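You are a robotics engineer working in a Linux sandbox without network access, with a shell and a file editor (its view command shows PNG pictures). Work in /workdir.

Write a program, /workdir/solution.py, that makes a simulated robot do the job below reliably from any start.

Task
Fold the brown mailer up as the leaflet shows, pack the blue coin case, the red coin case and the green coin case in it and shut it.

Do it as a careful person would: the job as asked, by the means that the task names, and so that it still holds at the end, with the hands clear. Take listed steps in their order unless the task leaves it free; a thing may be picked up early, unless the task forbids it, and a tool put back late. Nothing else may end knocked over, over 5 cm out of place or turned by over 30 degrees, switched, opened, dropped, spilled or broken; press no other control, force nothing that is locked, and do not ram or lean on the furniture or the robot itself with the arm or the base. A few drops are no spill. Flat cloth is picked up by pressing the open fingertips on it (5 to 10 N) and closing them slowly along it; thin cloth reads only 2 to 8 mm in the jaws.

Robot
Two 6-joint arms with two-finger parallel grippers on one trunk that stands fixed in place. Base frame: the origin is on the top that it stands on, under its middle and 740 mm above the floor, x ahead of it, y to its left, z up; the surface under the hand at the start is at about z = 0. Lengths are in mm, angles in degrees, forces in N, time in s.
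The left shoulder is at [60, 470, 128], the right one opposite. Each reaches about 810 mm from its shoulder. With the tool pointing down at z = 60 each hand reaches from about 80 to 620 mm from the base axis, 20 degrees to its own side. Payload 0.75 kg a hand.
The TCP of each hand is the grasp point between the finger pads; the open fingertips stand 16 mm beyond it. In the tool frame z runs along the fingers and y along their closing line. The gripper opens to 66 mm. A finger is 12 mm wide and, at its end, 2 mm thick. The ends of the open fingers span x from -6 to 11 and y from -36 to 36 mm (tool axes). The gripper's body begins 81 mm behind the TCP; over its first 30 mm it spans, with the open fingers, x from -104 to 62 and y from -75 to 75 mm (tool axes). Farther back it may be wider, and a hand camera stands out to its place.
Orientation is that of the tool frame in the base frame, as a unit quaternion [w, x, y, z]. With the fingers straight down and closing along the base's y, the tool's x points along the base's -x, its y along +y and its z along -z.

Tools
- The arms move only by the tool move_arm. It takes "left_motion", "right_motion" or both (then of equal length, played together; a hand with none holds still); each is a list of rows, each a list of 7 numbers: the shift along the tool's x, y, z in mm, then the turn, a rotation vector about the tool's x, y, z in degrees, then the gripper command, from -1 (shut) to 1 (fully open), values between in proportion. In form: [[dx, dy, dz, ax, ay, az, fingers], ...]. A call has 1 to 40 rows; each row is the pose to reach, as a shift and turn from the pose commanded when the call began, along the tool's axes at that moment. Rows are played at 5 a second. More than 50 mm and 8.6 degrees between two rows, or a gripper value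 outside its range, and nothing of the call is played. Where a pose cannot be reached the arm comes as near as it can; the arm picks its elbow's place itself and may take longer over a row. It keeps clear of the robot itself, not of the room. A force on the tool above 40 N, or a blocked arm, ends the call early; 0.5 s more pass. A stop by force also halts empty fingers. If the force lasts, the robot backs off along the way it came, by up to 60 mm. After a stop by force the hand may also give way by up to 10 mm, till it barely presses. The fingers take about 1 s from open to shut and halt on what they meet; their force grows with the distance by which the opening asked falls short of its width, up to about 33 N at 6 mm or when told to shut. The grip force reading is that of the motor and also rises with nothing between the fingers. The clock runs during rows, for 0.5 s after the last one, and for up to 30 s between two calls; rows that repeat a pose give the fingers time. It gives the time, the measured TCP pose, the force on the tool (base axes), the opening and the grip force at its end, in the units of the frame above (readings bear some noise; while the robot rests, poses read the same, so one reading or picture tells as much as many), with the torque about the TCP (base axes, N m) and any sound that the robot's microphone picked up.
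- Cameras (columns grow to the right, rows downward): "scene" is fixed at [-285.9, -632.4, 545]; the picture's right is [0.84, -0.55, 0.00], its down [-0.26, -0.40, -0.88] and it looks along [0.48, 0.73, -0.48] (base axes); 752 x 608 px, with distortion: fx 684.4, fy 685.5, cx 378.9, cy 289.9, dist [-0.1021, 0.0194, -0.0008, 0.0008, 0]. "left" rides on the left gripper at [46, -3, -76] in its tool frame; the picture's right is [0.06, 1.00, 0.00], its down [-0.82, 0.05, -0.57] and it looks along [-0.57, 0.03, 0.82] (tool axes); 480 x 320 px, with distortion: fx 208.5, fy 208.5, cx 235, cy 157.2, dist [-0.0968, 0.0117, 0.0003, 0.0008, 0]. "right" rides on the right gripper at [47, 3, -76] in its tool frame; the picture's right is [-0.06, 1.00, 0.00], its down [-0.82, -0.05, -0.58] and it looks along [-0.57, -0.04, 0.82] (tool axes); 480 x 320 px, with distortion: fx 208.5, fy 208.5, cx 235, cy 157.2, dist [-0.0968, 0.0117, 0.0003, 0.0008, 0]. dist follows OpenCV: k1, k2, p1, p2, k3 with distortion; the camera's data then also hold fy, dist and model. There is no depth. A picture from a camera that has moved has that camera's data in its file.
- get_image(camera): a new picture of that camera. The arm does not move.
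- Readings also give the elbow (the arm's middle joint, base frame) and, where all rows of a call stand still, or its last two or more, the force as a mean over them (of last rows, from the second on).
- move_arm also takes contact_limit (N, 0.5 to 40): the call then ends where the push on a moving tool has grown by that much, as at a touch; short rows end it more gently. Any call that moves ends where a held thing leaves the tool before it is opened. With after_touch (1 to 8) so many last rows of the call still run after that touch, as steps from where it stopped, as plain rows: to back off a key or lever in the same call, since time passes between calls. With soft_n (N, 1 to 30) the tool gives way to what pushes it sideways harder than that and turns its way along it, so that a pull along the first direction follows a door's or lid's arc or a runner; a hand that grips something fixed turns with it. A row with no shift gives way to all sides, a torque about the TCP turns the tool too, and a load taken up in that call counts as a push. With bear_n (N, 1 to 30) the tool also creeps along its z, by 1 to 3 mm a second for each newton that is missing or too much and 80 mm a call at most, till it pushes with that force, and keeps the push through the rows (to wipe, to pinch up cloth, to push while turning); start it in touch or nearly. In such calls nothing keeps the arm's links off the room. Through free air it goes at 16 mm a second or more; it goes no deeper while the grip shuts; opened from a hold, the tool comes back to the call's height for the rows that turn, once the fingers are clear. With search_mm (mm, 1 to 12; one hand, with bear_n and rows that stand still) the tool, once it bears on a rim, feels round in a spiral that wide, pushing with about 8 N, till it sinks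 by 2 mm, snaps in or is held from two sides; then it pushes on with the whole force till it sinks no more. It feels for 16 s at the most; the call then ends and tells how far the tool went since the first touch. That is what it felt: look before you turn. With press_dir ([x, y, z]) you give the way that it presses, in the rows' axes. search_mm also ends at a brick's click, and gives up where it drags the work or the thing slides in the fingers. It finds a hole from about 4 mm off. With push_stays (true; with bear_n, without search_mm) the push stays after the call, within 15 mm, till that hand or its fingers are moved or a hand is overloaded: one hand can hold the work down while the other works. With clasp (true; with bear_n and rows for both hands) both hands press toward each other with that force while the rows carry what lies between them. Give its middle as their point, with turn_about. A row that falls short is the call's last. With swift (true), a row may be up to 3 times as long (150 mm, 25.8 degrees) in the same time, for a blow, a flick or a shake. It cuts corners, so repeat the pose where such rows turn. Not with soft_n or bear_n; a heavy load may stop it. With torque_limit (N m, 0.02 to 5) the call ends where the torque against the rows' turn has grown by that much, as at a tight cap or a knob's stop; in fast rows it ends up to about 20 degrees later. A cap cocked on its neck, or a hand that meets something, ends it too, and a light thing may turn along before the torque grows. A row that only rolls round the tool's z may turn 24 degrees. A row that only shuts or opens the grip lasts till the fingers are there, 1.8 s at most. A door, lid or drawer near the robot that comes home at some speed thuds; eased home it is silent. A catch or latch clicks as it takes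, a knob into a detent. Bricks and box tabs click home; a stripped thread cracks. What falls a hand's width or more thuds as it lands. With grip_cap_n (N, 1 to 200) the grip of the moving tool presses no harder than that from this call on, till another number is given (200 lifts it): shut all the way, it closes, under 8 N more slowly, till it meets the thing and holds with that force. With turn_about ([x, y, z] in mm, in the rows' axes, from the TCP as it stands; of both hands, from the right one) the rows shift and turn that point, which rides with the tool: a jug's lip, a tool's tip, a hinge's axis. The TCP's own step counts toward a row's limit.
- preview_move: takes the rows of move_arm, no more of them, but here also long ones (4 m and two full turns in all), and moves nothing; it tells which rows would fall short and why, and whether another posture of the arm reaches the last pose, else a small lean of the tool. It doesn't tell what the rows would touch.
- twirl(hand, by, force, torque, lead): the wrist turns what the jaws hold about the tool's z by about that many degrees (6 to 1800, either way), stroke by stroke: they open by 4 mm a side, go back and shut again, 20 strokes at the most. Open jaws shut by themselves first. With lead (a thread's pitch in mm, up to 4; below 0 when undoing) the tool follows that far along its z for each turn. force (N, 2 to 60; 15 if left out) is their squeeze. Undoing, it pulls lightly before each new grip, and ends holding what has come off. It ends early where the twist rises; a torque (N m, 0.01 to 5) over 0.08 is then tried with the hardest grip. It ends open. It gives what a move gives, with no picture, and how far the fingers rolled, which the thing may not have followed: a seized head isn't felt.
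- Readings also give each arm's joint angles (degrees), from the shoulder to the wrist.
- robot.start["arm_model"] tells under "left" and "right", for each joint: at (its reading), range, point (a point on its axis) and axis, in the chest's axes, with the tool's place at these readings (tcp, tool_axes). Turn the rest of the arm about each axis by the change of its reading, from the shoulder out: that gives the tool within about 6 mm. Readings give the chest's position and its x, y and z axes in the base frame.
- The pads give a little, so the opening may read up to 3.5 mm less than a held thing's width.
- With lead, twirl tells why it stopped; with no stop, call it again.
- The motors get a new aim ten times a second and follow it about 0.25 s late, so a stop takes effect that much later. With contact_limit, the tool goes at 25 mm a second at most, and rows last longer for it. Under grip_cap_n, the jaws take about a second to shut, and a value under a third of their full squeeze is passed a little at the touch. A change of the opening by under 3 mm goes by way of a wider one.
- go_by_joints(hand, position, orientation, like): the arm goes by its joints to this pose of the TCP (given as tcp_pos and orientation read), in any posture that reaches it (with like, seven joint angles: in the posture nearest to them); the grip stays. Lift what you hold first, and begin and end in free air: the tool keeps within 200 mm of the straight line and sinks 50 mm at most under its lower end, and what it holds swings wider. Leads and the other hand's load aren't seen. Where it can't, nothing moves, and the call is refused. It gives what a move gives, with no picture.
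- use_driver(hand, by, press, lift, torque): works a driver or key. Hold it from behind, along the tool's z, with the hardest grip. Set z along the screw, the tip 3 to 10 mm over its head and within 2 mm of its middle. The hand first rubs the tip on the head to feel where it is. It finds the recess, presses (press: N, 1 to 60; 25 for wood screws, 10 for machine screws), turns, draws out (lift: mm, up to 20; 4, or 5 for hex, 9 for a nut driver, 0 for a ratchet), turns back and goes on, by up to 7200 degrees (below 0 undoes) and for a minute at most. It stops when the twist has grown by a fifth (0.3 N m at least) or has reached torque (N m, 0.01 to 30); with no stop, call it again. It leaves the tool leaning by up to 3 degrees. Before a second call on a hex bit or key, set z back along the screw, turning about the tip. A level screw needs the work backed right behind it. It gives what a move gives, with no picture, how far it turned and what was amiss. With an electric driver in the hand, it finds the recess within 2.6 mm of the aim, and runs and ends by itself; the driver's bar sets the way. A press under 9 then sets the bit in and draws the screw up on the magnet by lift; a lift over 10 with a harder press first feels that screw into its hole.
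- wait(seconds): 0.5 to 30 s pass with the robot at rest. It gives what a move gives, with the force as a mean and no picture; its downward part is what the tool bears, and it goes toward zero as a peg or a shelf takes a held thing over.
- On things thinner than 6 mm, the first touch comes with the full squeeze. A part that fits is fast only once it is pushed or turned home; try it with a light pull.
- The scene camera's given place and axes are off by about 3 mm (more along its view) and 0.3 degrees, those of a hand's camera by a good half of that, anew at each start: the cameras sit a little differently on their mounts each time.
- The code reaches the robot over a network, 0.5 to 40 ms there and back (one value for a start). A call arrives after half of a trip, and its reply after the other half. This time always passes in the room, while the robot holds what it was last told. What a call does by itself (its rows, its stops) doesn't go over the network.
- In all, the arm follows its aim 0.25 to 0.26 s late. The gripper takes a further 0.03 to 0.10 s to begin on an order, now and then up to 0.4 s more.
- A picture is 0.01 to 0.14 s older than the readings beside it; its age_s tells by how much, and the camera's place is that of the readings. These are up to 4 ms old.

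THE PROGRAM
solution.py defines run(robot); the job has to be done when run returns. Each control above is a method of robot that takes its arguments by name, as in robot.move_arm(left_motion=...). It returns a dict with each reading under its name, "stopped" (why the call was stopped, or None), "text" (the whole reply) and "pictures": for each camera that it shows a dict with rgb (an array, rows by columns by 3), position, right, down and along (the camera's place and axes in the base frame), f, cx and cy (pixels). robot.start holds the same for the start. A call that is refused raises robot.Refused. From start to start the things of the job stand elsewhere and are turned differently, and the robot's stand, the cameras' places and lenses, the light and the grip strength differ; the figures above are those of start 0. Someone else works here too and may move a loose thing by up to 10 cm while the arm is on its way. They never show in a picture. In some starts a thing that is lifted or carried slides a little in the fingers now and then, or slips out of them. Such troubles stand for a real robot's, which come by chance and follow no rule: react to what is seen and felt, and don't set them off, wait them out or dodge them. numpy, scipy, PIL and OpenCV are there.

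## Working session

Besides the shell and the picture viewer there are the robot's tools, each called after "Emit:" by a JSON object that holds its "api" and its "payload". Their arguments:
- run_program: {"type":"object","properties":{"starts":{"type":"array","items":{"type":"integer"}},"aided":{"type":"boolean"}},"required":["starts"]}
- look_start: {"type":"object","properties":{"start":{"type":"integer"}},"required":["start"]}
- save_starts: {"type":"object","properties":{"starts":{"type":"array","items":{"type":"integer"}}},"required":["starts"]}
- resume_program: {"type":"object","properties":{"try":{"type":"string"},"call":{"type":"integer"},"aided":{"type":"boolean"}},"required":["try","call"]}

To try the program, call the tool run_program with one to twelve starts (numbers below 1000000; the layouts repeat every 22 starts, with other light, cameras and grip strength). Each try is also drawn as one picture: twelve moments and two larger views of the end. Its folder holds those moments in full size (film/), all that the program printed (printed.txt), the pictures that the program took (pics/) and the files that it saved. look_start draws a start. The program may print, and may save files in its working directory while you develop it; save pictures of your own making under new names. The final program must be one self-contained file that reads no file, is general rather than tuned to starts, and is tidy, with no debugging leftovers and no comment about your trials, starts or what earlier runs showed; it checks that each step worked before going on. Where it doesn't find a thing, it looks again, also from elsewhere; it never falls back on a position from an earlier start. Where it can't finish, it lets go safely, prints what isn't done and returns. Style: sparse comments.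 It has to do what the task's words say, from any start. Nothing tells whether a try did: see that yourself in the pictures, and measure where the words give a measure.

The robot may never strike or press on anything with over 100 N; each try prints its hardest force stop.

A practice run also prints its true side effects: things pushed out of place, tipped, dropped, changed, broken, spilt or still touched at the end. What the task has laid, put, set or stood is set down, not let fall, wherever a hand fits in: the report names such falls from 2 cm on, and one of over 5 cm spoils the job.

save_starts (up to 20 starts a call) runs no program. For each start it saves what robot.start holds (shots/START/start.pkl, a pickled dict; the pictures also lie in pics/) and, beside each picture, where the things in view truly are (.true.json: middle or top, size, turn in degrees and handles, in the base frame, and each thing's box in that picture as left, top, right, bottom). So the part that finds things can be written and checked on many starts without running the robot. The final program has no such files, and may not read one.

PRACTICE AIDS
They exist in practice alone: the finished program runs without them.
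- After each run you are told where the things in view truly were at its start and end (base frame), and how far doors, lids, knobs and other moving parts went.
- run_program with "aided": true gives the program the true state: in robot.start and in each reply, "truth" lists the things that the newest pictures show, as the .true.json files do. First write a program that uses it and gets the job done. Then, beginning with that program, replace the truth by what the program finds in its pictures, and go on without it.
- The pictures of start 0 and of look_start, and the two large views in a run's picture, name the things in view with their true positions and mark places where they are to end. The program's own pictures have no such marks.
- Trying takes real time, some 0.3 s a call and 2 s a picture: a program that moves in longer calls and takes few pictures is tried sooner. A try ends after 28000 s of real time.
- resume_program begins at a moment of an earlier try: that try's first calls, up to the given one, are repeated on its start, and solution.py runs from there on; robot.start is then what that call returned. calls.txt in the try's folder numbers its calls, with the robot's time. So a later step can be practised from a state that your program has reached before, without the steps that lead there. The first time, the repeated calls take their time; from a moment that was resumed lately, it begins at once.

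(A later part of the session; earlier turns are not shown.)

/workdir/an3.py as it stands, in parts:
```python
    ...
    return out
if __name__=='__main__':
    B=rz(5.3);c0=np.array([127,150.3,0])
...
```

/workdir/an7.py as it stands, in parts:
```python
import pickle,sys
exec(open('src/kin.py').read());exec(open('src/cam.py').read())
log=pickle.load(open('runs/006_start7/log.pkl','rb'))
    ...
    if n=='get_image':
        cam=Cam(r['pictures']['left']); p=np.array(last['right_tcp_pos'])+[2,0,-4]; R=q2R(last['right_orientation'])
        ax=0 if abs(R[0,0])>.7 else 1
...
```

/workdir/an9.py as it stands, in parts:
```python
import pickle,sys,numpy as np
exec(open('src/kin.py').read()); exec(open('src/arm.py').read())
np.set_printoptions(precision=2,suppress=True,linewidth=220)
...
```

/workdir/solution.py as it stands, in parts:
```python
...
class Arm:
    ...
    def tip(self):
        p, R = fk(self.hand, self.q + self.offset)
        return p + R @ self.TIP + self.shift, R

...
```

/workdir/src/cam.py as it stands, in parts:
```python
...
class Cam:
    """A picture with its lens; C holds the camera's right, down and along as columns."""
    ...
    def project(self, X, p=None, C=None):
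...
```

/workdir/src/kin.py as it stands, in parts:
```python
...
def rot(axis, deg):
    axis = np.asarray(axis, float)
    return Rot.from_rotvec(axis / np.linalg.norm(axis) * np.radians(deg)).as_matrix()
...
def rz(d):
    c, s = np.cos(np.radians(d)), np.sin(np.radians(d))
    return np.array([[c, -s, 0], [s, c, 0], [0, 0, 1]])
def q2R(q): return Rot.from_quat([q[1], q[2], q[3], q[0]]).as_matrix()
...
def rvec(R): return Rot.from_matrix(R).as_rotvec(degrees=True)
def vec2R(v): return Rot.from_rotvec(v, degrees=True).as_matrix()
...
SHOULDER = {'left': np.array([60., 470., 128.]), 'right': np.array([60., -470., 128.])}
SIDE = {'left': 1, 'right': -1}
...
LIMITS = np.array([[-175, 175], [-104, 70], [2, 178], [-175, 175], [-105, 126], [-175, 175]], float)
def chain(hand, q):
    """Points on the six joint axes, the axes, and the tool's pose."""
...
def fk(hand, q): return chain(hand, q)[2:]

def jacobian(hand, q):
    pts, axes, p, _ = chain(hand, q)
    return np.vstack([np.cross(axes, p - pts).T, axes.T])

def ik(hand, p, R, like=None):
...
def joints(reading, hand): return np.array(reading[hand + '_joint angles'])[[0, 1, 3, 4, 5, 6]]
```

```bash
cd /workdir && cat > src/box.py <<'E'

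def both(half): return half + [(u, -v) for u, v in half[::-1]]

def blank():
    """Each panel's parent, a point on its crease, the way out from it, and its outline, all on the flat blank.
    u runs toward the lid and v to the left of that."""
    notch = [(-112, 10), (-105, 7), (-102, 0.01)]
    panels = {
        'base': (None, None, None, both([(-55.5, 93.4), (55.5, 93.4)])),
        'front': ('base', (-55.5, 0), (-1, 0), both([(-55.5, 89.8), (-112, 89.8)] + notch)),
        'back': ('base', (55.5, 0), (1, 0), both([(55.5, 89.8), (113.4, 89.8)])),
        'lid': ('back', (113.4, 0), (1, 0), both([(113.4, 82), (221.1, 82)])),
        'tuck': ('lid', (221.1, 0), (1, 0), both([(221.1, 76.5), (255, 76.5), (266, 71.5), (271, 60)]))}
    for s in (1, -1):
        def add(name, parent, v, outline):
            panels[name, s] = (parent, (0, s * v), (0, s), [(a, s * b) for a, b in outline])
        ear = [(58.5, 89.8), (58.5, 137), (62, 140.5), (94, 140.5), (109, 116), (111, 89.8)]
        add('back ear', 'back', 89.8, ear)
        add('front ear', 'front', 89.8, [(-a, b) for a, b in ear])
        add('outer', 'base', 93.4, [(-56.5, 93.4), (-56.5, 151.2), (56.5, 151.2), (56.5, 93.4)])
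        add('top', ('outer', s), 151.2, [(-53, 151.2), (-53, 158.2), (53, 158.2), (53, 151.2)])
        add('inner', ('top', s), 158.2, [(-52.5, 158.2), (-50.5, 208), (-38, 208), (-36, 213), (-20, 213), (-18, 208),
                                         (18, 208), (20, 213), (36, 213), (38, 208), (50.5, 208), (52.5, 158.2)])
        add('wing', 'lid', 82, [(117, 82), (117.5, 90), (120, 96), (129.5, 108), (146, 120), (162.5, 131.2), (197.6, 131.2), (216, 82)])
    return panels

PANELS = blank()
CARD = 3.

def fold(angles):
    """For each panel, the turn and shift that take it from the flat blank to its place at these angles."""
    out = {}
    for name, (parent, at, way, _) in PANELS.items():
        if parent is None:
            out[name] = np.eye(3), np.zeros(3)
            continue
        A, t = out[parent]
        h = np.array([*at, CARD / 2])
        R = rot([way[1], -way[0], 0], angles.get(name, 0))
        out[name] = A @ R, t + A @ (h - R @ h)
    return out

def held(cam, lu=0, lv=0):
    """A hand that points down with its camera toward this bearing, then leans its wrist toward +u and +v."""
    return vec2R([-lv, lu, 0]) @ rz(cam) @ np.diag([1., -1, -1])
E
cat > geo.py <<'E'
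import numpy as np, cv2
from scipy.spatial import ConvexHull
for f in ('kin','box'): exec(open(f'/workdir/src/{f}.py').read())
np.set_printoptions(precision=1,suppress=True,linewidth=200)
TIP=np.array([2.5,0,16])
def bx(x,y,z): return np.array([[a,b,c] for a in x for b in y for c in z],float)
def pieces(gap):
    P={}
    for s in (1,-1):
        sec=lambda z,x0,x1,t: [[x,s*(gap/2+y),z] for x in (x0,x1) for y in (0,t)]
        P[f'f{s}']=np.array(sec(16,-2,8,1.7)+sec(-38,-23,18,23),float)
        P[f'g{s}']=np.array(sec(-38,-23,18,23)+sec(-55,-29,28,26)+sec(-80,-29,28,26),float)
    P['rail']=bx((-38,30),(-75,75),(-80,-108)); P['cam']=bx((30,62),(-22,22),(-74,-100))
    P['big']=bx((-58,-110),(-62,62),(-92,-145)); P['motor']=bx((-58,35),(-33,33),(-108,-230))
    return {k:v-TIP for k,v in P.items()}
_c={}
def hulls(gap):
    g=int(round(gap/2)*2)
    if g not in _c:
        o={}
        for k,v in pieces(g).items():
            h=ConvexHull(v); eq=np.unique(h.equations.round(4),axis=0)
            pts=[v[a]+(v[b]-v[a])*t for s in h.simplices for a,b in((s[0],s[1]),(s[1],s[2]),(s[0],s[2])) for t in np.linspace(0,1,int(np.linalg.norm(v[a]-v[b])/9)+2)]
            o[k]=(v,eq,np.unique(np.round(pts,1),axis=0),h.simplices)
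        _c[g]=o
    return _c[g]
def cloud(name):
    P=np.array(PANELS[name][3],float); out=[]
    for a,b in zip(P,np.roll(P,-1,0)): out+=[a+(b-a)*t for t in np.linspace(0,1,int(np.linalg.norm(b-a)/3)+2)]
    for u in np.arange(P[:,0].min(),P[:,0].max(),8):
        for v in np.arange(P[:,1].min(),P[:,1].max(),8):
            if cv2.pointPolygonTest(P.astype(np.float32),(u,v),False)>0: out.append([u,v])
    return np.c_[np.array(out),np.full(len(out),1.5)]
CL={n:cloud(n) for n in PANELS}
def dist(X,p,R,gap,above=0):
    Y=(X-p)@R
    if above: Y=Y[np.linalg.norm(Y,axis=1)>above]
    if not len(Y): return 999,''
    return min(((Y@eq[:,:3].T+eq[:,3]).max(1).min(),k) for k,(v,eq,_,_) in hulls(gap).items())
def to_panels(p,R,gap,angles,skip=(),F=None):
    F=F or fold(angles); o={}
    for n,(A,t) in F.items():
        if n in skip: continue
        X=CL[n]@A.T+t
        if X[:,2].max()<4: continue
        d,k=dist(X,p,R,gap); o[n]=(d-1.5,k)
    return o
def to_table(p,R,gap): return min(((v@R.T+p)[:,2].min(),k) for k,(v,*_) in hulls(gap).items() if k[0]!='f')
def hand_hand(a,b):
    X=np.vstack([h[2] for h in hulls(a[2]).values()])@a[1].T+a[0]; Y=np.vstack([h[2] for h in hulls(b[2]).values()])@b[1].T+b[0]
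    return min(dist(X,*b),dist(Y,*a))
def draw(items,eye,ctr,size=(520,400),sc=1.1):
    z=np.array(eye,float); z/=np.linalg.norm(z); x=np.cross([0,0,1] if abs(z[2])<.99 else [1,0,0],z); x/=np.linalg.norm(x); y=np.cross(z,x)
    W,H=size; im=np.full((H,W,3),245,np.uint8); zb=np.full((H,W),-1e9,np.float32); gx,gy=np.meshgrid(np.arange(W),np.arange(H))
    for P,col in items:
        Q=(P-ctr)@np.c_[x,y,z]; S=np.c_[W/2+Q[:,0]*sc,H/2-Q[:,1]*sc,Q[:,2]]
        n=np.cross(S-S.mean(0),np.roll(S,-1,0)-S.mean(0)).sum(0); m=np.zeros((H,W),np.uint8); pts=S[:,:2].round().astype(np.int32); cv2.fillPoly(m,[pts],1)
        if len(P)>3: cv2.polylines(m,[pts],True,2)
        if abs(n[2])<1e-6*np.linalg.norm(n)+1e-9: continue
        yy,xx=np.nonzero(m); c=S.mean(0); d=np.clip(c[2]-(n[0]*(xx-c[0])+n[1]*(yy-c[1]))/n[2],S[:,2].min(),S[:,2].max())
        nn=np.cross(P-P.mean(0),np.roll(P,-1,0)-P.mean(0)).sum(0); sh=.55+.45*abs(nn@[.3,.5,.8])/np.linalg.norm(nn)
        ok=d>zb[yy,xx]; yy,xx=yy[ok],xx[ok]; zb[yy,xx]=d[ok]; im[yy,xx]=np.array(col)*sh*np.where(m[yy,xx]==2,.5,1)[:,None]
    return im
def scene(angles,hands,T=(np.eye(3),np.zeros(3))):
    it=[]
    for n,(A,t) in fold(angles).items():
        P=np.array(PANELS[n][3],float); it.append(((np.c_[P,np.full(len(P),1.5)]@A.T+t)@T[0].T+T[1],(110,170,220)))
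    for (p,R,g),col in zip(hands,((200,120,90),(100,190,110))):
        for k,(v,eq,_,S) in hulls(g).items(): it+=[(v[s]@R.T+p,(60,60,230) if k=='cam' else col) for s in S]
    return it
E
cat > des1.py <<'E'
from geo import *
import itertools
UP={'front':90,'back':88,'tuck':57}
def reach(hand,c,p,R):
    q=ik(hand,p+c-R@TIP,R)
    if q is None: return -1,None
    return min((q-LIMITS[:,0]).min(),(LIMITS[:,1]-q).min()),q
for w,name in ((1,'back ear'),(-1,'front ear')):
  for phi in (-8,30,60,90,125,160):
    s=-1; f=np.radians(phi)
    p=np.array([w*55.5,s*89.8,22])+38*np.array([-w*np.sin(f),s*np.cos(f),0])+3.5*np.array([w*np.cos(f),s*np.sin(f),0])
    A=dict(UP); A[name,s]=phi
    if w<0: A['back ear',s]=95
    F=fold(A); res=[]
    for cam in range(-180,180,30):
      for lu in range(-45,46,15):
        for lv in range(-60,1,15):
            if np.hypot(lu,lv)>62: continue
            R=held(cam,lu,lv); m,q=reach('right',np.array([170,235,0]),p,R)
            if m<5: continue
            t=to_table(p,R,0)[0]
            if t<12: continue
            o=to_panels(p,R,0,A,F=F,skip=[('wing',1),('back ear',1),('front ear',1)]); own=o.pop((name,s))[0]; d=min(v[0] for v in o.values())
            res.append((min(d,30)+3*min(own+1,0),cam,lu,lv,round(d),round(own)))
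    res.sort(reverse=True); print(name,phi)
    for cam in range(-180,180,30):
        r=[x[2:] for x in res if x[1]==cam and x[0]>8][:5]
        if r: print('   ',cam,r)
E
time python3 des1.py
```

```text
back ear -8
    -180 [(30, -30, 18, -3)]
    -150 [(30, -45, 22, -3), (-30, -45, 23, -5)]
    -120 [(45, -30, 24, -1), (30, -45, 22, -3), (-30, -45, 21, -3), (0, -60, 25, -6)]
    -90 [(30, -45, 26, -2), (45, -30, 24, -1), (0, -60, 28, -3), (-30, -45, 21, -4), (0, -45, 18, -3)]
    -60 [(45, -30, 24, 1), (30, -45, 26, -3), (0, -60, 28, -6), (30, -30, 17, -2), (-30, -45, 19, -4)]
    -30 [(45, -30, 25, 0), (30, -45, 23, -4), (-30, -45, 19, -3), (30, -30, 17, -4), (15, -45, 19, -5)]
    0 [(45, -30, 24, -1), (30, -45, 22, -4)]
    30 [(45, -30, 23, -1), (30, -45, 22, -5)]
    60 [(45, -30, 24, 0)]
    90 [(30, -30, 17, -2)]
back ear 30
    -180 [(-30, -45, 24, -5)]
    -150 [(-15, -45, 24, -5), (30, -45, 11, -1), (-30, -45, 26, -6)]
    -120 [(0, -60, 28, -1), (-30, -45, 28, -4), (0, -45, 16, -1), (15, -45, 15, -1), (-30, -30, 22, -4)]
    -90 [(0, -60, 26, -1), (30, -45, 21, 1), (-30, -45, 27, -5), (15, -45, 15, 0), (-15, -45, 23, -6)]
    -60 [(30, -45, 21, 1), (45, -30, 18, 1), (15, -45, 15, -1)]
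    -30 [(45, -30, 16, 0), (30, -45, 15, 0), (-30, -45, 26, -5)]
    0 [(45, -30, 10, 1), (30, -45, 9, 0)]
    30 [(30, -45, 11, -1), (-30, -30, 19, -4)]
    60 [(-30, -30, 16, -3)]
    150 [(-30, -45, 24, -5)]
back ear 60
    -180 [(-30, -45, 23, -3), (-15, -45, 19, -2), (-30, -30, 23, -5)]
    -150 [(-15, -45, 19, 0), (-30, -45, 15, -1)]
    -120 [(0, -60, 23, 1), (-15, -45, 19, -1), (-30, -45, 21, -3)]
    -90 [(0, -60, 29, 0), (-30, -45, 25, -4), (-15, -45, 17, -2)]
    -60 [(-15, -45, 11, -1)]
    -30 [(-30, -45, 19, -4), (-15, -45, 11, -2)]
    0 [(-15, -45, 23, -2), (-30, -30, 20, -5)]
    90 [(0, -45, 12, 0)]
    150 [(-30, -45, 23, -3), (-15, -45, 11, -2)]
back ear 90
    -180 [(-30, -30, 18, 0), (-30, -45, 13, 0)]
    -120 [(0, -60, 13, 2), (-30, -45, 9, 0)]
    -90 [(-30, -45, 13, 1), (-30, -30, 14, -1), (0, -60, 13, 2)]
    0 [(-30, -30, 12, 0), (-15, -45, 10, 0), (0, -45, 9, 1), (-30, -15, 12, -2)]
    60 [(-15, -30, 12, 0)]
    90 [(-30, -30, 14, -1), (-30, -15, 14, -3)]
back ear 125
    -90 [(-30, -30, 11, 1), (-30, -15, 11, -1)]
    -60 [(-30, -15, 8, 0)]
    0 [(-30, -15, 15, 1), (-30, -30, 11, 1)]
    90 [(-30, -30, 11, 1)]
back ear 160
front ear -8
    -180 [(-45, -15, 29, 0), (-30, -15, 29, -2), (-45, -30, 26, 0), (-45, 0, 24, 0), (-30, -30, 27, -3)]
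    -150 [(-45, -30, 25, 0), (-45, -15, 25, 0), (-45, 0, 22, 0), (-30, -15, 23, -2), (-30, 0, 20, -1)]
    -120 [(-45, 0, 28, 0), (-30, -15, 28, -1), (-30, -30, 27, -1), (-30, 0, 26, -1), (-45, -15, 25, 0)]
    -90 [(-45, -15, 31, 1), (-30, -15, 30, 0), (-30, -30, 29, -1), (-45, -30, 29, 1), (-30, -45, 28, -2)]
    -60 [(-45, -15, 24, -1), (-45, -30, 25, -2), (-45, 0, 22, -1), (-30, -15, 24, -1), (-30, 0, 22, -1)]
    -30 [(-30, 0, 26, -1), (-30, -15, 25, -2), (-30, -45, 25, -2), (-30, -30, 25, -2), (-15, -15, 27, -5)]
    0 [(-30, -15, 29, 0), (-30, -30, 27, -1), (-45, 0, 24, 0), (-15, -15, 29, -3), (-30, 0, 22, -1)]
    30 [(-30, -15, 23, -1), (-30, -30, 24, -2), (-30, 0, 21, -1), (-15, -15, 22, -5), (30, -45, 22, -5)]
    60 [(-30, 0, 27, -1), (-45, 0, 24, 0), (-30, -15, 24, -1), (-30, -30, 24, -1), (-15, 0, 28, -4)]
    90 [(-30, -15, 29, 0), (-45, -15, 28, 1), (-45, 0, 26, 1), (-30, -30, 26, -1), (-15, -30, 26, -4)]
    120 [(-45, -30, 23, -1), (-45, 0, 22, 0), (-30, 0, 22, -1), (-30, -30, 22, -3), (15, -30, 24, -6)]
    150 [(-45, 0, 27, 0), (-30, 0, 26, -1), (-30, -15, 25, -1), (-45, -15, 23, 0), (-30, -30, 25, -2)]
front ear 30
    -180 [(-45, -30, 25, 0), (-45, -15, 25, 0), (-30, -30, 23, 0), (-30, -15, 23, 0), (-15, -45, 23, -1)]
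    -150 [(-30, -30, 31, 0), (-45, -30, 28, 0), (-15, -30, 27, -1), (-30, -45, 27, 0), (-15, -45, 26, -1)]
    -120 [(-15, -45, 27, 0), (-30, -45, 26, 0), (0, -60, 25, -2), (-30, -30, 22, 0), (-45, -30, 22, 0)]
    -90 [(-15, -30, 26, -1), (0, -60, 25, -1), (-30, -30, 25, -1), (-45, -15, 25, -1), (-45, -30, 25, 0)]
    -60 [(-15, -30, 32, 1), (-30, -45, 30, 1), (-15, -45, 29, 1), (0, -45, 29, -1), (-30, -30, 28, 1)]
    -30 [(-15, -45, 27, -1), (-30, -45, 25, -1), (-30, -30, 22, -1), (0, -45, 26, -3), (-15, -30, 23, -2)]
    0 [(-30, -30, 25, -1), (-30, -15, 23, -1), (-15, -30, 24, -1), (-15, -45, 23, -1), (0, -45, 23, -2)]
    30 [(-30, -30, 31, 0), (-15, -30, 29, 0), (0, -30, 27, -3), (-15, -15, 24, -2), (0, -45, 26, -2)]
    60 [(-15, -30, 24, -1), (-30, -30, 22, -1), (-30, -15, 19, -2), (0, -30, 25, -4), (-15, -15, 19, -3)]
    90 [(-45, -15, 25, -1), (-30, -15, 25, -1), (-30, -30, 23, -1), (-15, -30, 22, -1), (0, -45, 23, -2)]
    120 [(-45, -30, 29, 1), (-15, -15, 28, 0), (-15, -30, 28, 1), (-30, -15, 24, 1), (0, -30, 27, -2)]
    150 [(-30, -45, 25, 0), (-15, -30, 23, -1), (-30, -30, 22, 0), (-30, -15, 19, 0), (-45, -15, 19, 1)]
front ear 60
    -180 [(-15, -45, 22, 0), (-30, -45, 21, 1), (-30, -30, 18, 1), (-45, -30, 17, 1), (-15, -30, 17, -1)]
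    -150 [(-30, -45, 26, 1), (-15, -45, 24, 0), (-30, -30, 22, 0), (-45, -30, 19, 1), (-15, -30, 17, 0)]
    -120 [(-15, -45, 27, 1), (0, -60, 25, 0), (-30, -45, 23, 0), (-15, -30, 17, 0), (-30, -30, 15, -1)]
    -90 [(0, -60, 28, 1), (-15, -45, 22, 0), (-30, -45, 20, 0), (-15, -30, 18, -1), (-30, -30, 17, -1)]
    -60 [(-15, -30, 26, -1), (-30, -45, 25, -1), (-15, -45, 25, 0), (-30, -30, 22, -1), (0, -45, 20, 0)]
    -30 [(-15, -45, 25, 1), (-15, -30, 21, 1), (-30, -45, 21, 1), (0, -30, 16, 0), (0, -45, 16, 1)]
    0 [(15, -45, 23, -1), (-15, -45, 22, -1), (0, -45, 22, -1), (0, -30, 22, -2), (-15, -30, 20, -1)]
    30 [(-15, -30, 26, -1), (0, -30, 24, -1), (0, -45, 23, -1), (-30, -30, 22, -1), (-15, -15, 17, -2)]
    60 [(0, -30, 25, -1), (-15, -30, 23, 0), (-30, -30, 16, -1), (-15, -15, 16, -2), (0, -15, 16, -3)]
    90 [(0, -45, 20, 0), (-15, -30, 20, -1), (-30, -30, 18, -1), (-30, -15, 15, -2), (-45, -15, 14, -2)]
    120 [(-15, -30, 25, -1), (-45, -30, 24, 0), (-30, -15, 19, -1), (-15, -15, 19, -3), (0, -30, 10, -1)]
    150 [(-30, -45, 25, 1), (-15, -30, 22, 1), (-30, -30, 18, 1), (-45, -30, 14, 1), (0, -45, 13, 1)]
front ear 90
    -180 [(-15, -45, 16, 1), (-30, -45, 11, 1)]
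    -150 [(-15, -45, 15, 1), (-30, -45, 15, 1), (-30, -30, 9, 0)]
    -120 [(-15, -45, 15, 0), (-30, -45, 14, 1), (0, -60, 13, 1), (-15, -30, 10, -2)]
    -90 [(0, -60, 14, 1), (-15, -45, 12, -1), (-15, -30, 9, -1)]
    -60 [(-15, -45, 15, -1), (-30, -45, 13, -1), (-15, -30, 13, -1)]
    -30 [(-15, -45, 12, -1), (-15, -30, 12, -1), (-30, -45, 11, 0), (0, -45, 11, -1), (0, -30, 11, -1)]
    0 [(0, -45, 15, 1), (0, -30, 14, 1), (-15, -45, 13, 1), (15, -45, 11, 1)]
    30 [(-15, -30, 14, 0), (0, -45, 14, -1), (0, -30, 11, -1), (-30, -30, 9, 0)]
    60 [(0, -30, 13, -1), (-15, -30, 13, -1)]
    120 [(-15, -30, 15, -2)]
    150 [(-15, -45, 14, -1), (-30, -45, 14, 0), (-30, -30, 12, -1)]
front ear 125
    -30 [(0, -45, 11, -1)]
    0 [(0, -45, 11, -1)]
front ear 160
real	0m3.112s
user	0m3.061s
sys	0m0.107s
```

```bash
cd /workdir && head -8 runs/012_start7/calls.txt && python3 - <<'E'
import pickle,numpy as np,cv2
exec(open('src/kin.py').read()); exec(open('src/cam.py').read())
ims=[]
for s in (7,8,10):
    S=pickle.load(open(f'shots/{s}/start.pkl','rb')); c=Cam(S['pictures']['scene'])
    gx,gy=np.meshgrid(np.arange(520,-130,-1.),np.arange(600,-100,-1.),indexing='ij')
    uv=c.project(np.stack([gx,gy,0*gx],-1)).astype(np.float32)
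    im=cv2.remap(c.rgb,uv[...,0],uv[...,1],cv2.INTER_CUBIC)[...,::-1].copy()
    for x in range(-100,520,50):
        cv2.line(im,(0,520-x),(12,520-x),(255,255,0)); cv2.putText(im,str(x),(14,524-x),0,.35,(255,255,0)); cv2.line(im,(340,520-x),(352,520-x),(255,255,0))
    for y in range(-50,600,50): cv2.putText(im,str(y),(590-y,640),0,.35,(255,255,0)); cv2.line(im,(600-y,620),(600-y,630),(255,255,0))
    ims.append(im)
cv2.imwrite('v/a.png',np.hstack(ims[:2]))
E
```

```text
1 2.3 s go_by_joints
2 3.4 s go_by_joints
3 9.0 s move_arm
4 10.3 s move_arm
5 11.0 s move_arm
6 11.7 s move_arm
7 12.4 s move_arm
8 13.2 s move_arm
```

View /workdir/v/a.png

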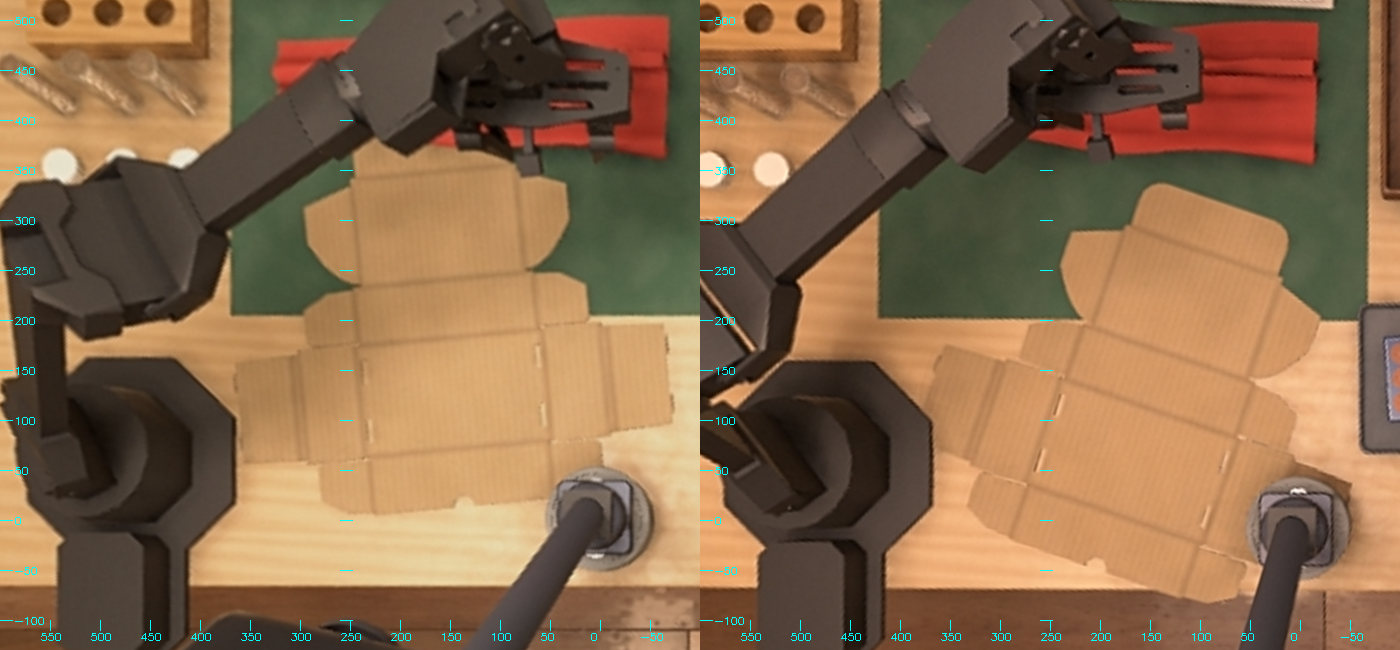

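```bash
cd /workdir && cp src/arm.py src/arm_old.py && cat > src/arm.py <<'E'

HANDS = ('left', 'right')
FRICTION = np.array([.18, 1.0, .5, .14, .18, .17])
COMPLY = np.array([.25, .14, .16, .23, .23, .5])
SAG = np.array([[0, 0, 0, 0], [-1.01, -.9, .09, -.69], [0, -.42, -.16, 0], [0, 0, -.93, -.27], [0, 0, -.3, -.16], [0, 0, 0, .86]])
TIP = np.array([2.5, 0, 16])

class Stuck(Exception):
    pass

def levers(hand, q):
    pts, axes, p, R = chain(hand, q)
    links = np.array([pts[2] - pts[1], pts[3] - pts[2], p - pts[3], R[:, 0] * 100])
    return axes @ np.cross(links, [0, 0, -1]).T / 300

def jaw(gap): return float(np.clip(gap / 33 - 1, -1, 1))

class Arm:
    """A pose is x, y, z of the point between the fingertips, the three angles of held(), and the opening.
    The soft joints are led ahead of their aim by their sag, their friction and the load that they are to bear."""

    def __init__(self, rig, hand):
        self.rig, self.hand = rig, hand
        self.shift, self.offset = np.zeros(3), np.zeros(6)
        self.lean, self.bias, self.load = np.zeros(6), np.zeros(6), 0.
        self.aim = np.r_[np.zeros(6), 66.]
        self.resync()

    def resync(self):
        self.cmd, self.q_aim, self.load = self.tcp, self.q, 0.
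        self.aim = np.r_[self.pose, self.aim[6]]

    @property
    def tcp(self):
        r = self.rig.last
        return np.array(r[self.hand + '_tcp_pos']), q2R(r[self.hand + '_orientation'])

    @property
    def q(self):
        q = joints(self.rig.last, self.hand)
        fine = ik(self.hand, *self.tcp, q)
        return q if fine is None or np.abs(fine - q).max() > 1.5 else fine

    @property
    def pose(self):
        p, R = fk(self.hand, self.q + self.offset)
        w = -R[:, 2]
        lean = w[:2] / max(np.hypot(*w[:2]), 1e-9) * np.degrees(np.arccos(np.clip(w[2], -1, 1)))
        x = vec2R([-lean[1], lean[0], 0]).T @ R[:, 0]
        mid = 100 * SIDE[self.hand]
        cam = (np.degrees(np.arctan2(x[1], x[0])) - mid + 180) % 360 - 180 + mid
        return np.r_[p + R @ TIP + self.shift, cam, lean]

    @property
    def gap(self): return self.rig.last[self.hand + '_finger_gap']

    @property
    def force(self): return np.array(self.rig.last[self.hand + '_ft_force'])

    @property
    def miss(self): return self.pose[:3] - self.aim[:3]

    def solve(self, x, like):
        R = held(*x[3:6])
        q = ik(self.hand, x[:3] - R @ TIP - self.shift, R, like)
        if q is None or (q < LIMITS[:, 0] + 2).any() or (q > LIMITS[:, 1] - 2).any():
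            raise Stuck(f'the {self.hand} arm cannot reach {np.round(x[:6])}')
        return q - self.offset

    def led(self, q):
        push = COMPLY * jacobian(self.hand, q)[2] * -self.load / 1000
        return fk(self.hand, q + (SAG * levers(self.hand, q)).sum(1) + FRICTION * self.lean + self.bias + push)

    def route(self, poses, step=12., turn=6., ease=False):
        """Rows of even pace from the present aim through these poses."""
        way = np.array([self.aim, *poses], float)
        d = np.diff(way, axis=0)
        spin = [np.linalg.norm(rvec(held(*a[3:6]).T @ held(*(a[3:6] + e[3:6] / 8)))) * 8 for a, e in zip(way, d)]
        cost = np.max([np.linalg.norm(d[:, :3], axis=1) / step, np.array(spin) / turn, np.abs(d[:, 6]) / 16], 0)
        s = np.r_[0, np.cumsum(cost + 1e-6)]
        pace = np.ones(max(1, int(np.ceil(s[-1] - 1e-3))))
        if ease: pace = np.r_[.4, pace, .35]
        return list(np.array([np.interp(np.cumsum(pace) / pace.sum() * s[-1], s, c) for c in way.T]).T)

    def commands(self, rows):
        qs = [self.q_aim]
        for x in rows:
            qs.append(self.solve(x, qs[-1]))
        out = []
        for q, x in zip(qs[1:], rows):
            self.lean = np.clip(self.lean + (q - self.q_aim) / .15, -1, 1)
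            self.bias = self.bias * np.exp(-np.abs(q - self.q_aim).max() / 25)
            self.q_aim, self.aim = q, np.array(x, float)
            out.append((*self.led(q), jaw(x[6])))
        return out

    def follow(self, poses, step=12., turn=6., **kw):
        return self.rig.play({self: self.route(poses, step, turn)}, **kw)

    def travel(self, *poses): return self.rig.travel({self: poses})

    def moved(self, dx=0., dy=0., dz=0., gap=None):
        x = self.aim + [dx, dy, dz, 0, 0, 0, 0]
        if gap is not None: x[6] = gap
        return x

    def settle(self, within=1., tries=3):
        for _ in range(tries):
            if np.linalg.norm(self.miss) < within: break
            err = self.q_aim - self.q
            for j in np.flatnonzero(np.abs(err) > .05):
                if np.sign(err[j]) * self.lean[j] > .6:
                    self.bias[j] += err[j] * .9
                else:
                    self.lean[j] = np.sign(err[j]) * .65
            self.rig.play({self: [self.aim]})

    def level(self, z):
        """The tips are known to be at this height now."""
        dz = z - self.pose[2]
        self.shift[2] += dz
        self.aim[2] += dz

    def touch(self, z, force=8., step=1.5):
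        """Sinks until the tips bear on a surface that lies at this height."""
        while self.force[2] < force:
            if self.aim[2] < z - 22: raise Stuck(f'the {self.hand} hand found nothing to touch')
            self.follow([self.moved(dz=-step)])
        self.level(z)

    def press(self, z, force=16.):
        """Comes down on a surface at this height and goes on pressing on it."""
        self.load = force - 3
        x = self.moved()
        x[2] = z
        self.follow([x], step=3)
        for _ in range(8):
            lack = force - self.force[2]
            if -8 < lack < 3: return self.level(z)
            give = (COMPLY * jacobian(self.hand, self.q_aim)[2] ** 2).sum() * np.pi / 180e3
            self.follow([self.moved(dz=-np.clip(lack * give, -3, 5))])
        raise Stuck(f'the {self.hand} hand found nothing to press on')

    def unload(self, dz=8.):
        self.load = 0.
        x = self.moved()
        x[2] = max(x[2], self.pose[2]) + dz
        return x

class Rig:
    def __init__(self, robot):
        self.robot, self.last = robot, robot.start
        self.left, self.right = Arm(self, 'left'), Arm(self, 'right')

    def travel(self, ways):
        return self.play({arm: arm.route(poses, 42, 13, True) for arm, poses in ways.items()}, swift=True)

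    def play(self, rows, **kw):
        longest = (140, 25) if kw.get('swift') else (48, 8.4)
        cmds = {arm: self.even(arm.cmd, arm.commands(r), *longest) for arm, r in rows.items()}
        n = max(map(len, cmds.values()))
        heard = ''
        for i in range(0, n, 40):
            args = {}
            for arm, c in cmds.items():
                part = (c + [c[-1]] * (n - len(c)))[i:i + 40]
                p0, R0 = arm.cmd
                args[arm.hand + '_motion'] = [[*map(float, R0.T @ (p - p0)), *map(float, rvec(R0.T @ R)), g] for p, R, g in part]
                arm.cmd = part[-1][:2]
            self.last = self.robot.move_arm(**args, **kw)
            heard += self.last['text']
            if self.last['stopped'] or 'out of reach' in self.last['text']:
                for arm in cmds: arm.resync()
                raise Stuck(str(self.last['stopped'] or 'out of reach'))
        return heard

    @staticmethod
    def even(a, cmds, step, turn):
        out = []
        for b in cmds:
            d, w = b[0] - a[0], rvec(a[1].T @ b[1])
            n = max(1, int(np.ceil(max(np.linalg.norm(d) / step, np.linalg.norm(w) / turn))))
            out += [(a[0] + d * k / n, a[1] @ vec2R(w * k / n), b[2]) for k in range(1, n + 1)]
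            a = b
        return out
E
cat > src/paths.py <<'E'

def cs(deg): return np.array([np.cos(np.radians(deg)), np.sin(np.radians(deg))])

def lifting(reach, angle, lean, slope, half, preload=3.5):
    """Where the tip belongs, outward from a crease and above the table, while it carries a flap up by its edge
    and then slides on to the flap's outer face. The finger's face overhangs by slope and lies half before the tip."""
    along, out = cs(angle), cs(angle - 90)
    face = max(lean - slope, -slope) if angle + lean - slope < 90 else 90 - angle
    up, inward = cs(90 - face), cs(180 - face)
    overlap = np.interp(angle, [0, 35, 85], [1, 2, 13])
    gap = half - np.interp(angle, [0, 50, 90], [preload, preload, 0])
    if angle > 90: gap = np.interp(angle, [90, 130], [half, min(half, 2.5)])
    return [0, CARD / 2] + reach * along + CARD / 2 * out - overlap * up - gap * inward
E
cat > des2.py <<'E'
from geo import *
exec(open('src/paths.py').read())
def H(x): return np.array(x[:3],float),held(*x[3:6]),x[6]
def q_of(hand,c,yaw,x):
    p,R,_=H(x); B=rz(yaw); p=B@p+[*c,0]; R=B@R
    q=ik(hand,p-R@TIP,R)
    if q is None: return 'UNREACH'
    w=p-R@(TIP+[0,0,199.7]); return f'q{q.round().astype(int)} D{np.linalg.norm(w-SHOULDER[hand]):.0f} w{w.round().astype(int)}'
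def report(tag,A,hands,c=(68,215),yaw=5,skip=()):
    s=f'{tag}: '
    if len(hands)==2: d,k=hand_hand(H(hands['left']),H(hands['right'])); s+=f'hands {d:.0f}{k} '
    for h,x in hands.items():
        o=to_panels(*H(x),A); near=sorted(o.items(),key=lambda t:t[1][0])[:3]
        s+=f'\n    {h} table {to_table(*H(x))[0]:.0f} '+' '.join(f"{n if isinstance(n,str) else n[0]+'RL'[n[1]>0]}:{d:.0f}{k}" for n,(d,k) in near if d<30)+' '+q_of(h,c,yaw,x)
    print(s); return scene(A,[H(x) for x in hands.values()])
def sheet(frames,eyes,ctr,out='v/a.png',sc=.9,size=(400,330)):
    cv2.imwrite(out,np.vstack([np.hstack([draw(f,e,np.array(ctr),size,sc) for f in frames]) for e in eyes]))
if __name__=='__main__':
    fr=[]
    hold=[20,-35,3,-180,0,-25,0]
    for th in (0,45,90,120,150):
        l=np.interp(th,[0,45,150],[10,25,25]); a,z=lifting(56.5,th,l,10,5.5)
        fr.append(report(f'front {th}',{'front':th},{'left':[-55.5-a,np.interp(th,[90,150],[-22,-18]),z,0,-l,np.interp(th,[40,120],[0,15]),0],'right':hold}))
    hold=[150,-45,3,-180,-8,-27,0]
    for th in (0,50,100):
        l=np.interp(th,[0,45,100],[10,25,25]); a,z=lifting(50,th,l,10,5.5)
        fr.append(report(f'tuck {th}',{'front':90,'tuck':th},{'left':[221.1+a,-30,z,180,l,np.interp(th,[0,100],[0,10]),0],'right':hold}))
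    hold=[-18,-135,3,-180,0,-30,0]
    for th in (0,40,80,115,148):
        A={'front':90,'tuck':95,'back':th}; R,t=fold(A)['tuck']; p=R@[256,-45,-4]+t
        fr.append(report(f'lid {th}',A,{'left':[*p,180,np.interp(th,[0,150],[30,-20]),10,0],'right':hold}))
    sheet([fr[i] for i in (0,4,7,10,12)],[(0,-1,.25),(0,0,1),(-1,0,.3)],(40,-30,80),size=(380,330),sc=.62)
E
python3 des2.py
```

```text
front 0: hands 29cam 
    left table 48  q[116   9 124 -11  53 -52] D334 w[-83 180 211]
    right table 42  q[86 51 53  5 52 79] D567 w[101  91 198]
front 45: hands 41cam 
    left table 74 front:-2f1 q[122   9 119 -22  68 -42] D357 w[-120  180  230]
    right table 42  q[86 51 53  5 52 79] D567 w[101  91 198]
front 90: hands 26cam 
    left table 79 front:1f1 q[120   1 129 -30  61 -38] D316 w[-88 213 237]
    right table 42 front earR:14cam front:15cam q[86 51 53  5 52 79] D567 w[101  91 198]
front 120: hands 12cam 
    left table 72 front:0f-1 q[118  -3 136 -36  55 -33] D283 w[-65 237 229]
    right table 42 front earR:19cam front:20g-1 q[86 51 53  5 52 79] D567 w[101  91 198]
front 150: hands -0cam 
    left table 57 front:2f-1 q[115  -3 139 -39  51 -33] D267 w[-47 241 214]
    right table 42 front:11f-1 front earR:15g-1 q[86 51 53  5 52 79] D567 w[101  91 198]
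tuck 0: hands 10big 
    left table 48  q[ 39  22 103   8  62  40] D421 w[382 212 211]
    right table 38  q[75 54 48  2 50 70] D576 w[204  84 194]
tuck 50: hands -1cam 
    left table 69 tuck:-3f1 q[34 23 99 20 77 31] D439 w[416 234 227]
    right table 38  q[75 54 48  2 50 70] D576 w[204  84 194]
tuck 100: hands -7big 
    left table 73 tuck:0f-1 q[ 35  16 108  25  71  28] D402 w[380 249 230]
    right table 38  q[75 54 48  2 50 70] D576 w[204  84 194]
lid 0: hands 93cam 
    left table 62 tuck:0f-1 q[ 35  21 103  27  76  28] D424 w[401 235 219]
    right table 38 front earR:23f1 q[88 29 96  8 25 77] D446 w[ 74 -28 190]
lid 40: hands 81big 
    left table 176 tuck:1f-1 lid:26f-1 q[ 46  -2 109  20  76  46] D398 w[293 227 339]
    right table 38 front earR:23f1 q[88 29 96  8 25 77] D446 w[ 74 -28 190]
lid 80: hands 63f1 
    left table 221 tuck:4f-1 lid:27f1 q[ 74 -17 116   5  72  78] D371 w[133 213 385]
    right table 38 wingR:2big front earR:23f1 q[88 29 96  8 25 77] D446 w[ 74 -28 190]
lid 115: hands 69f1 
    left table 185 tuck:2f-1 lid:22f1 q[104 -13 120 -12  67 113] D355 w[ -7 201 349]
    right table 38 wingR:-11rail front earR:23f1 lid:25rail q[88 29 96  8 25 77] D446 w[ 74 -28 190]
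lid 148: hands 50rail 
    left table 102 tuck:0f-1 lid:13f1 q[121   2 121 -24  63 138] D350 w[-105  192  262]
    right table 38 wingR:8g1 back earR:17f1 front earR:23f1 q[88 29 96  8 25 77] D446 w[ 74 -28 190]
```

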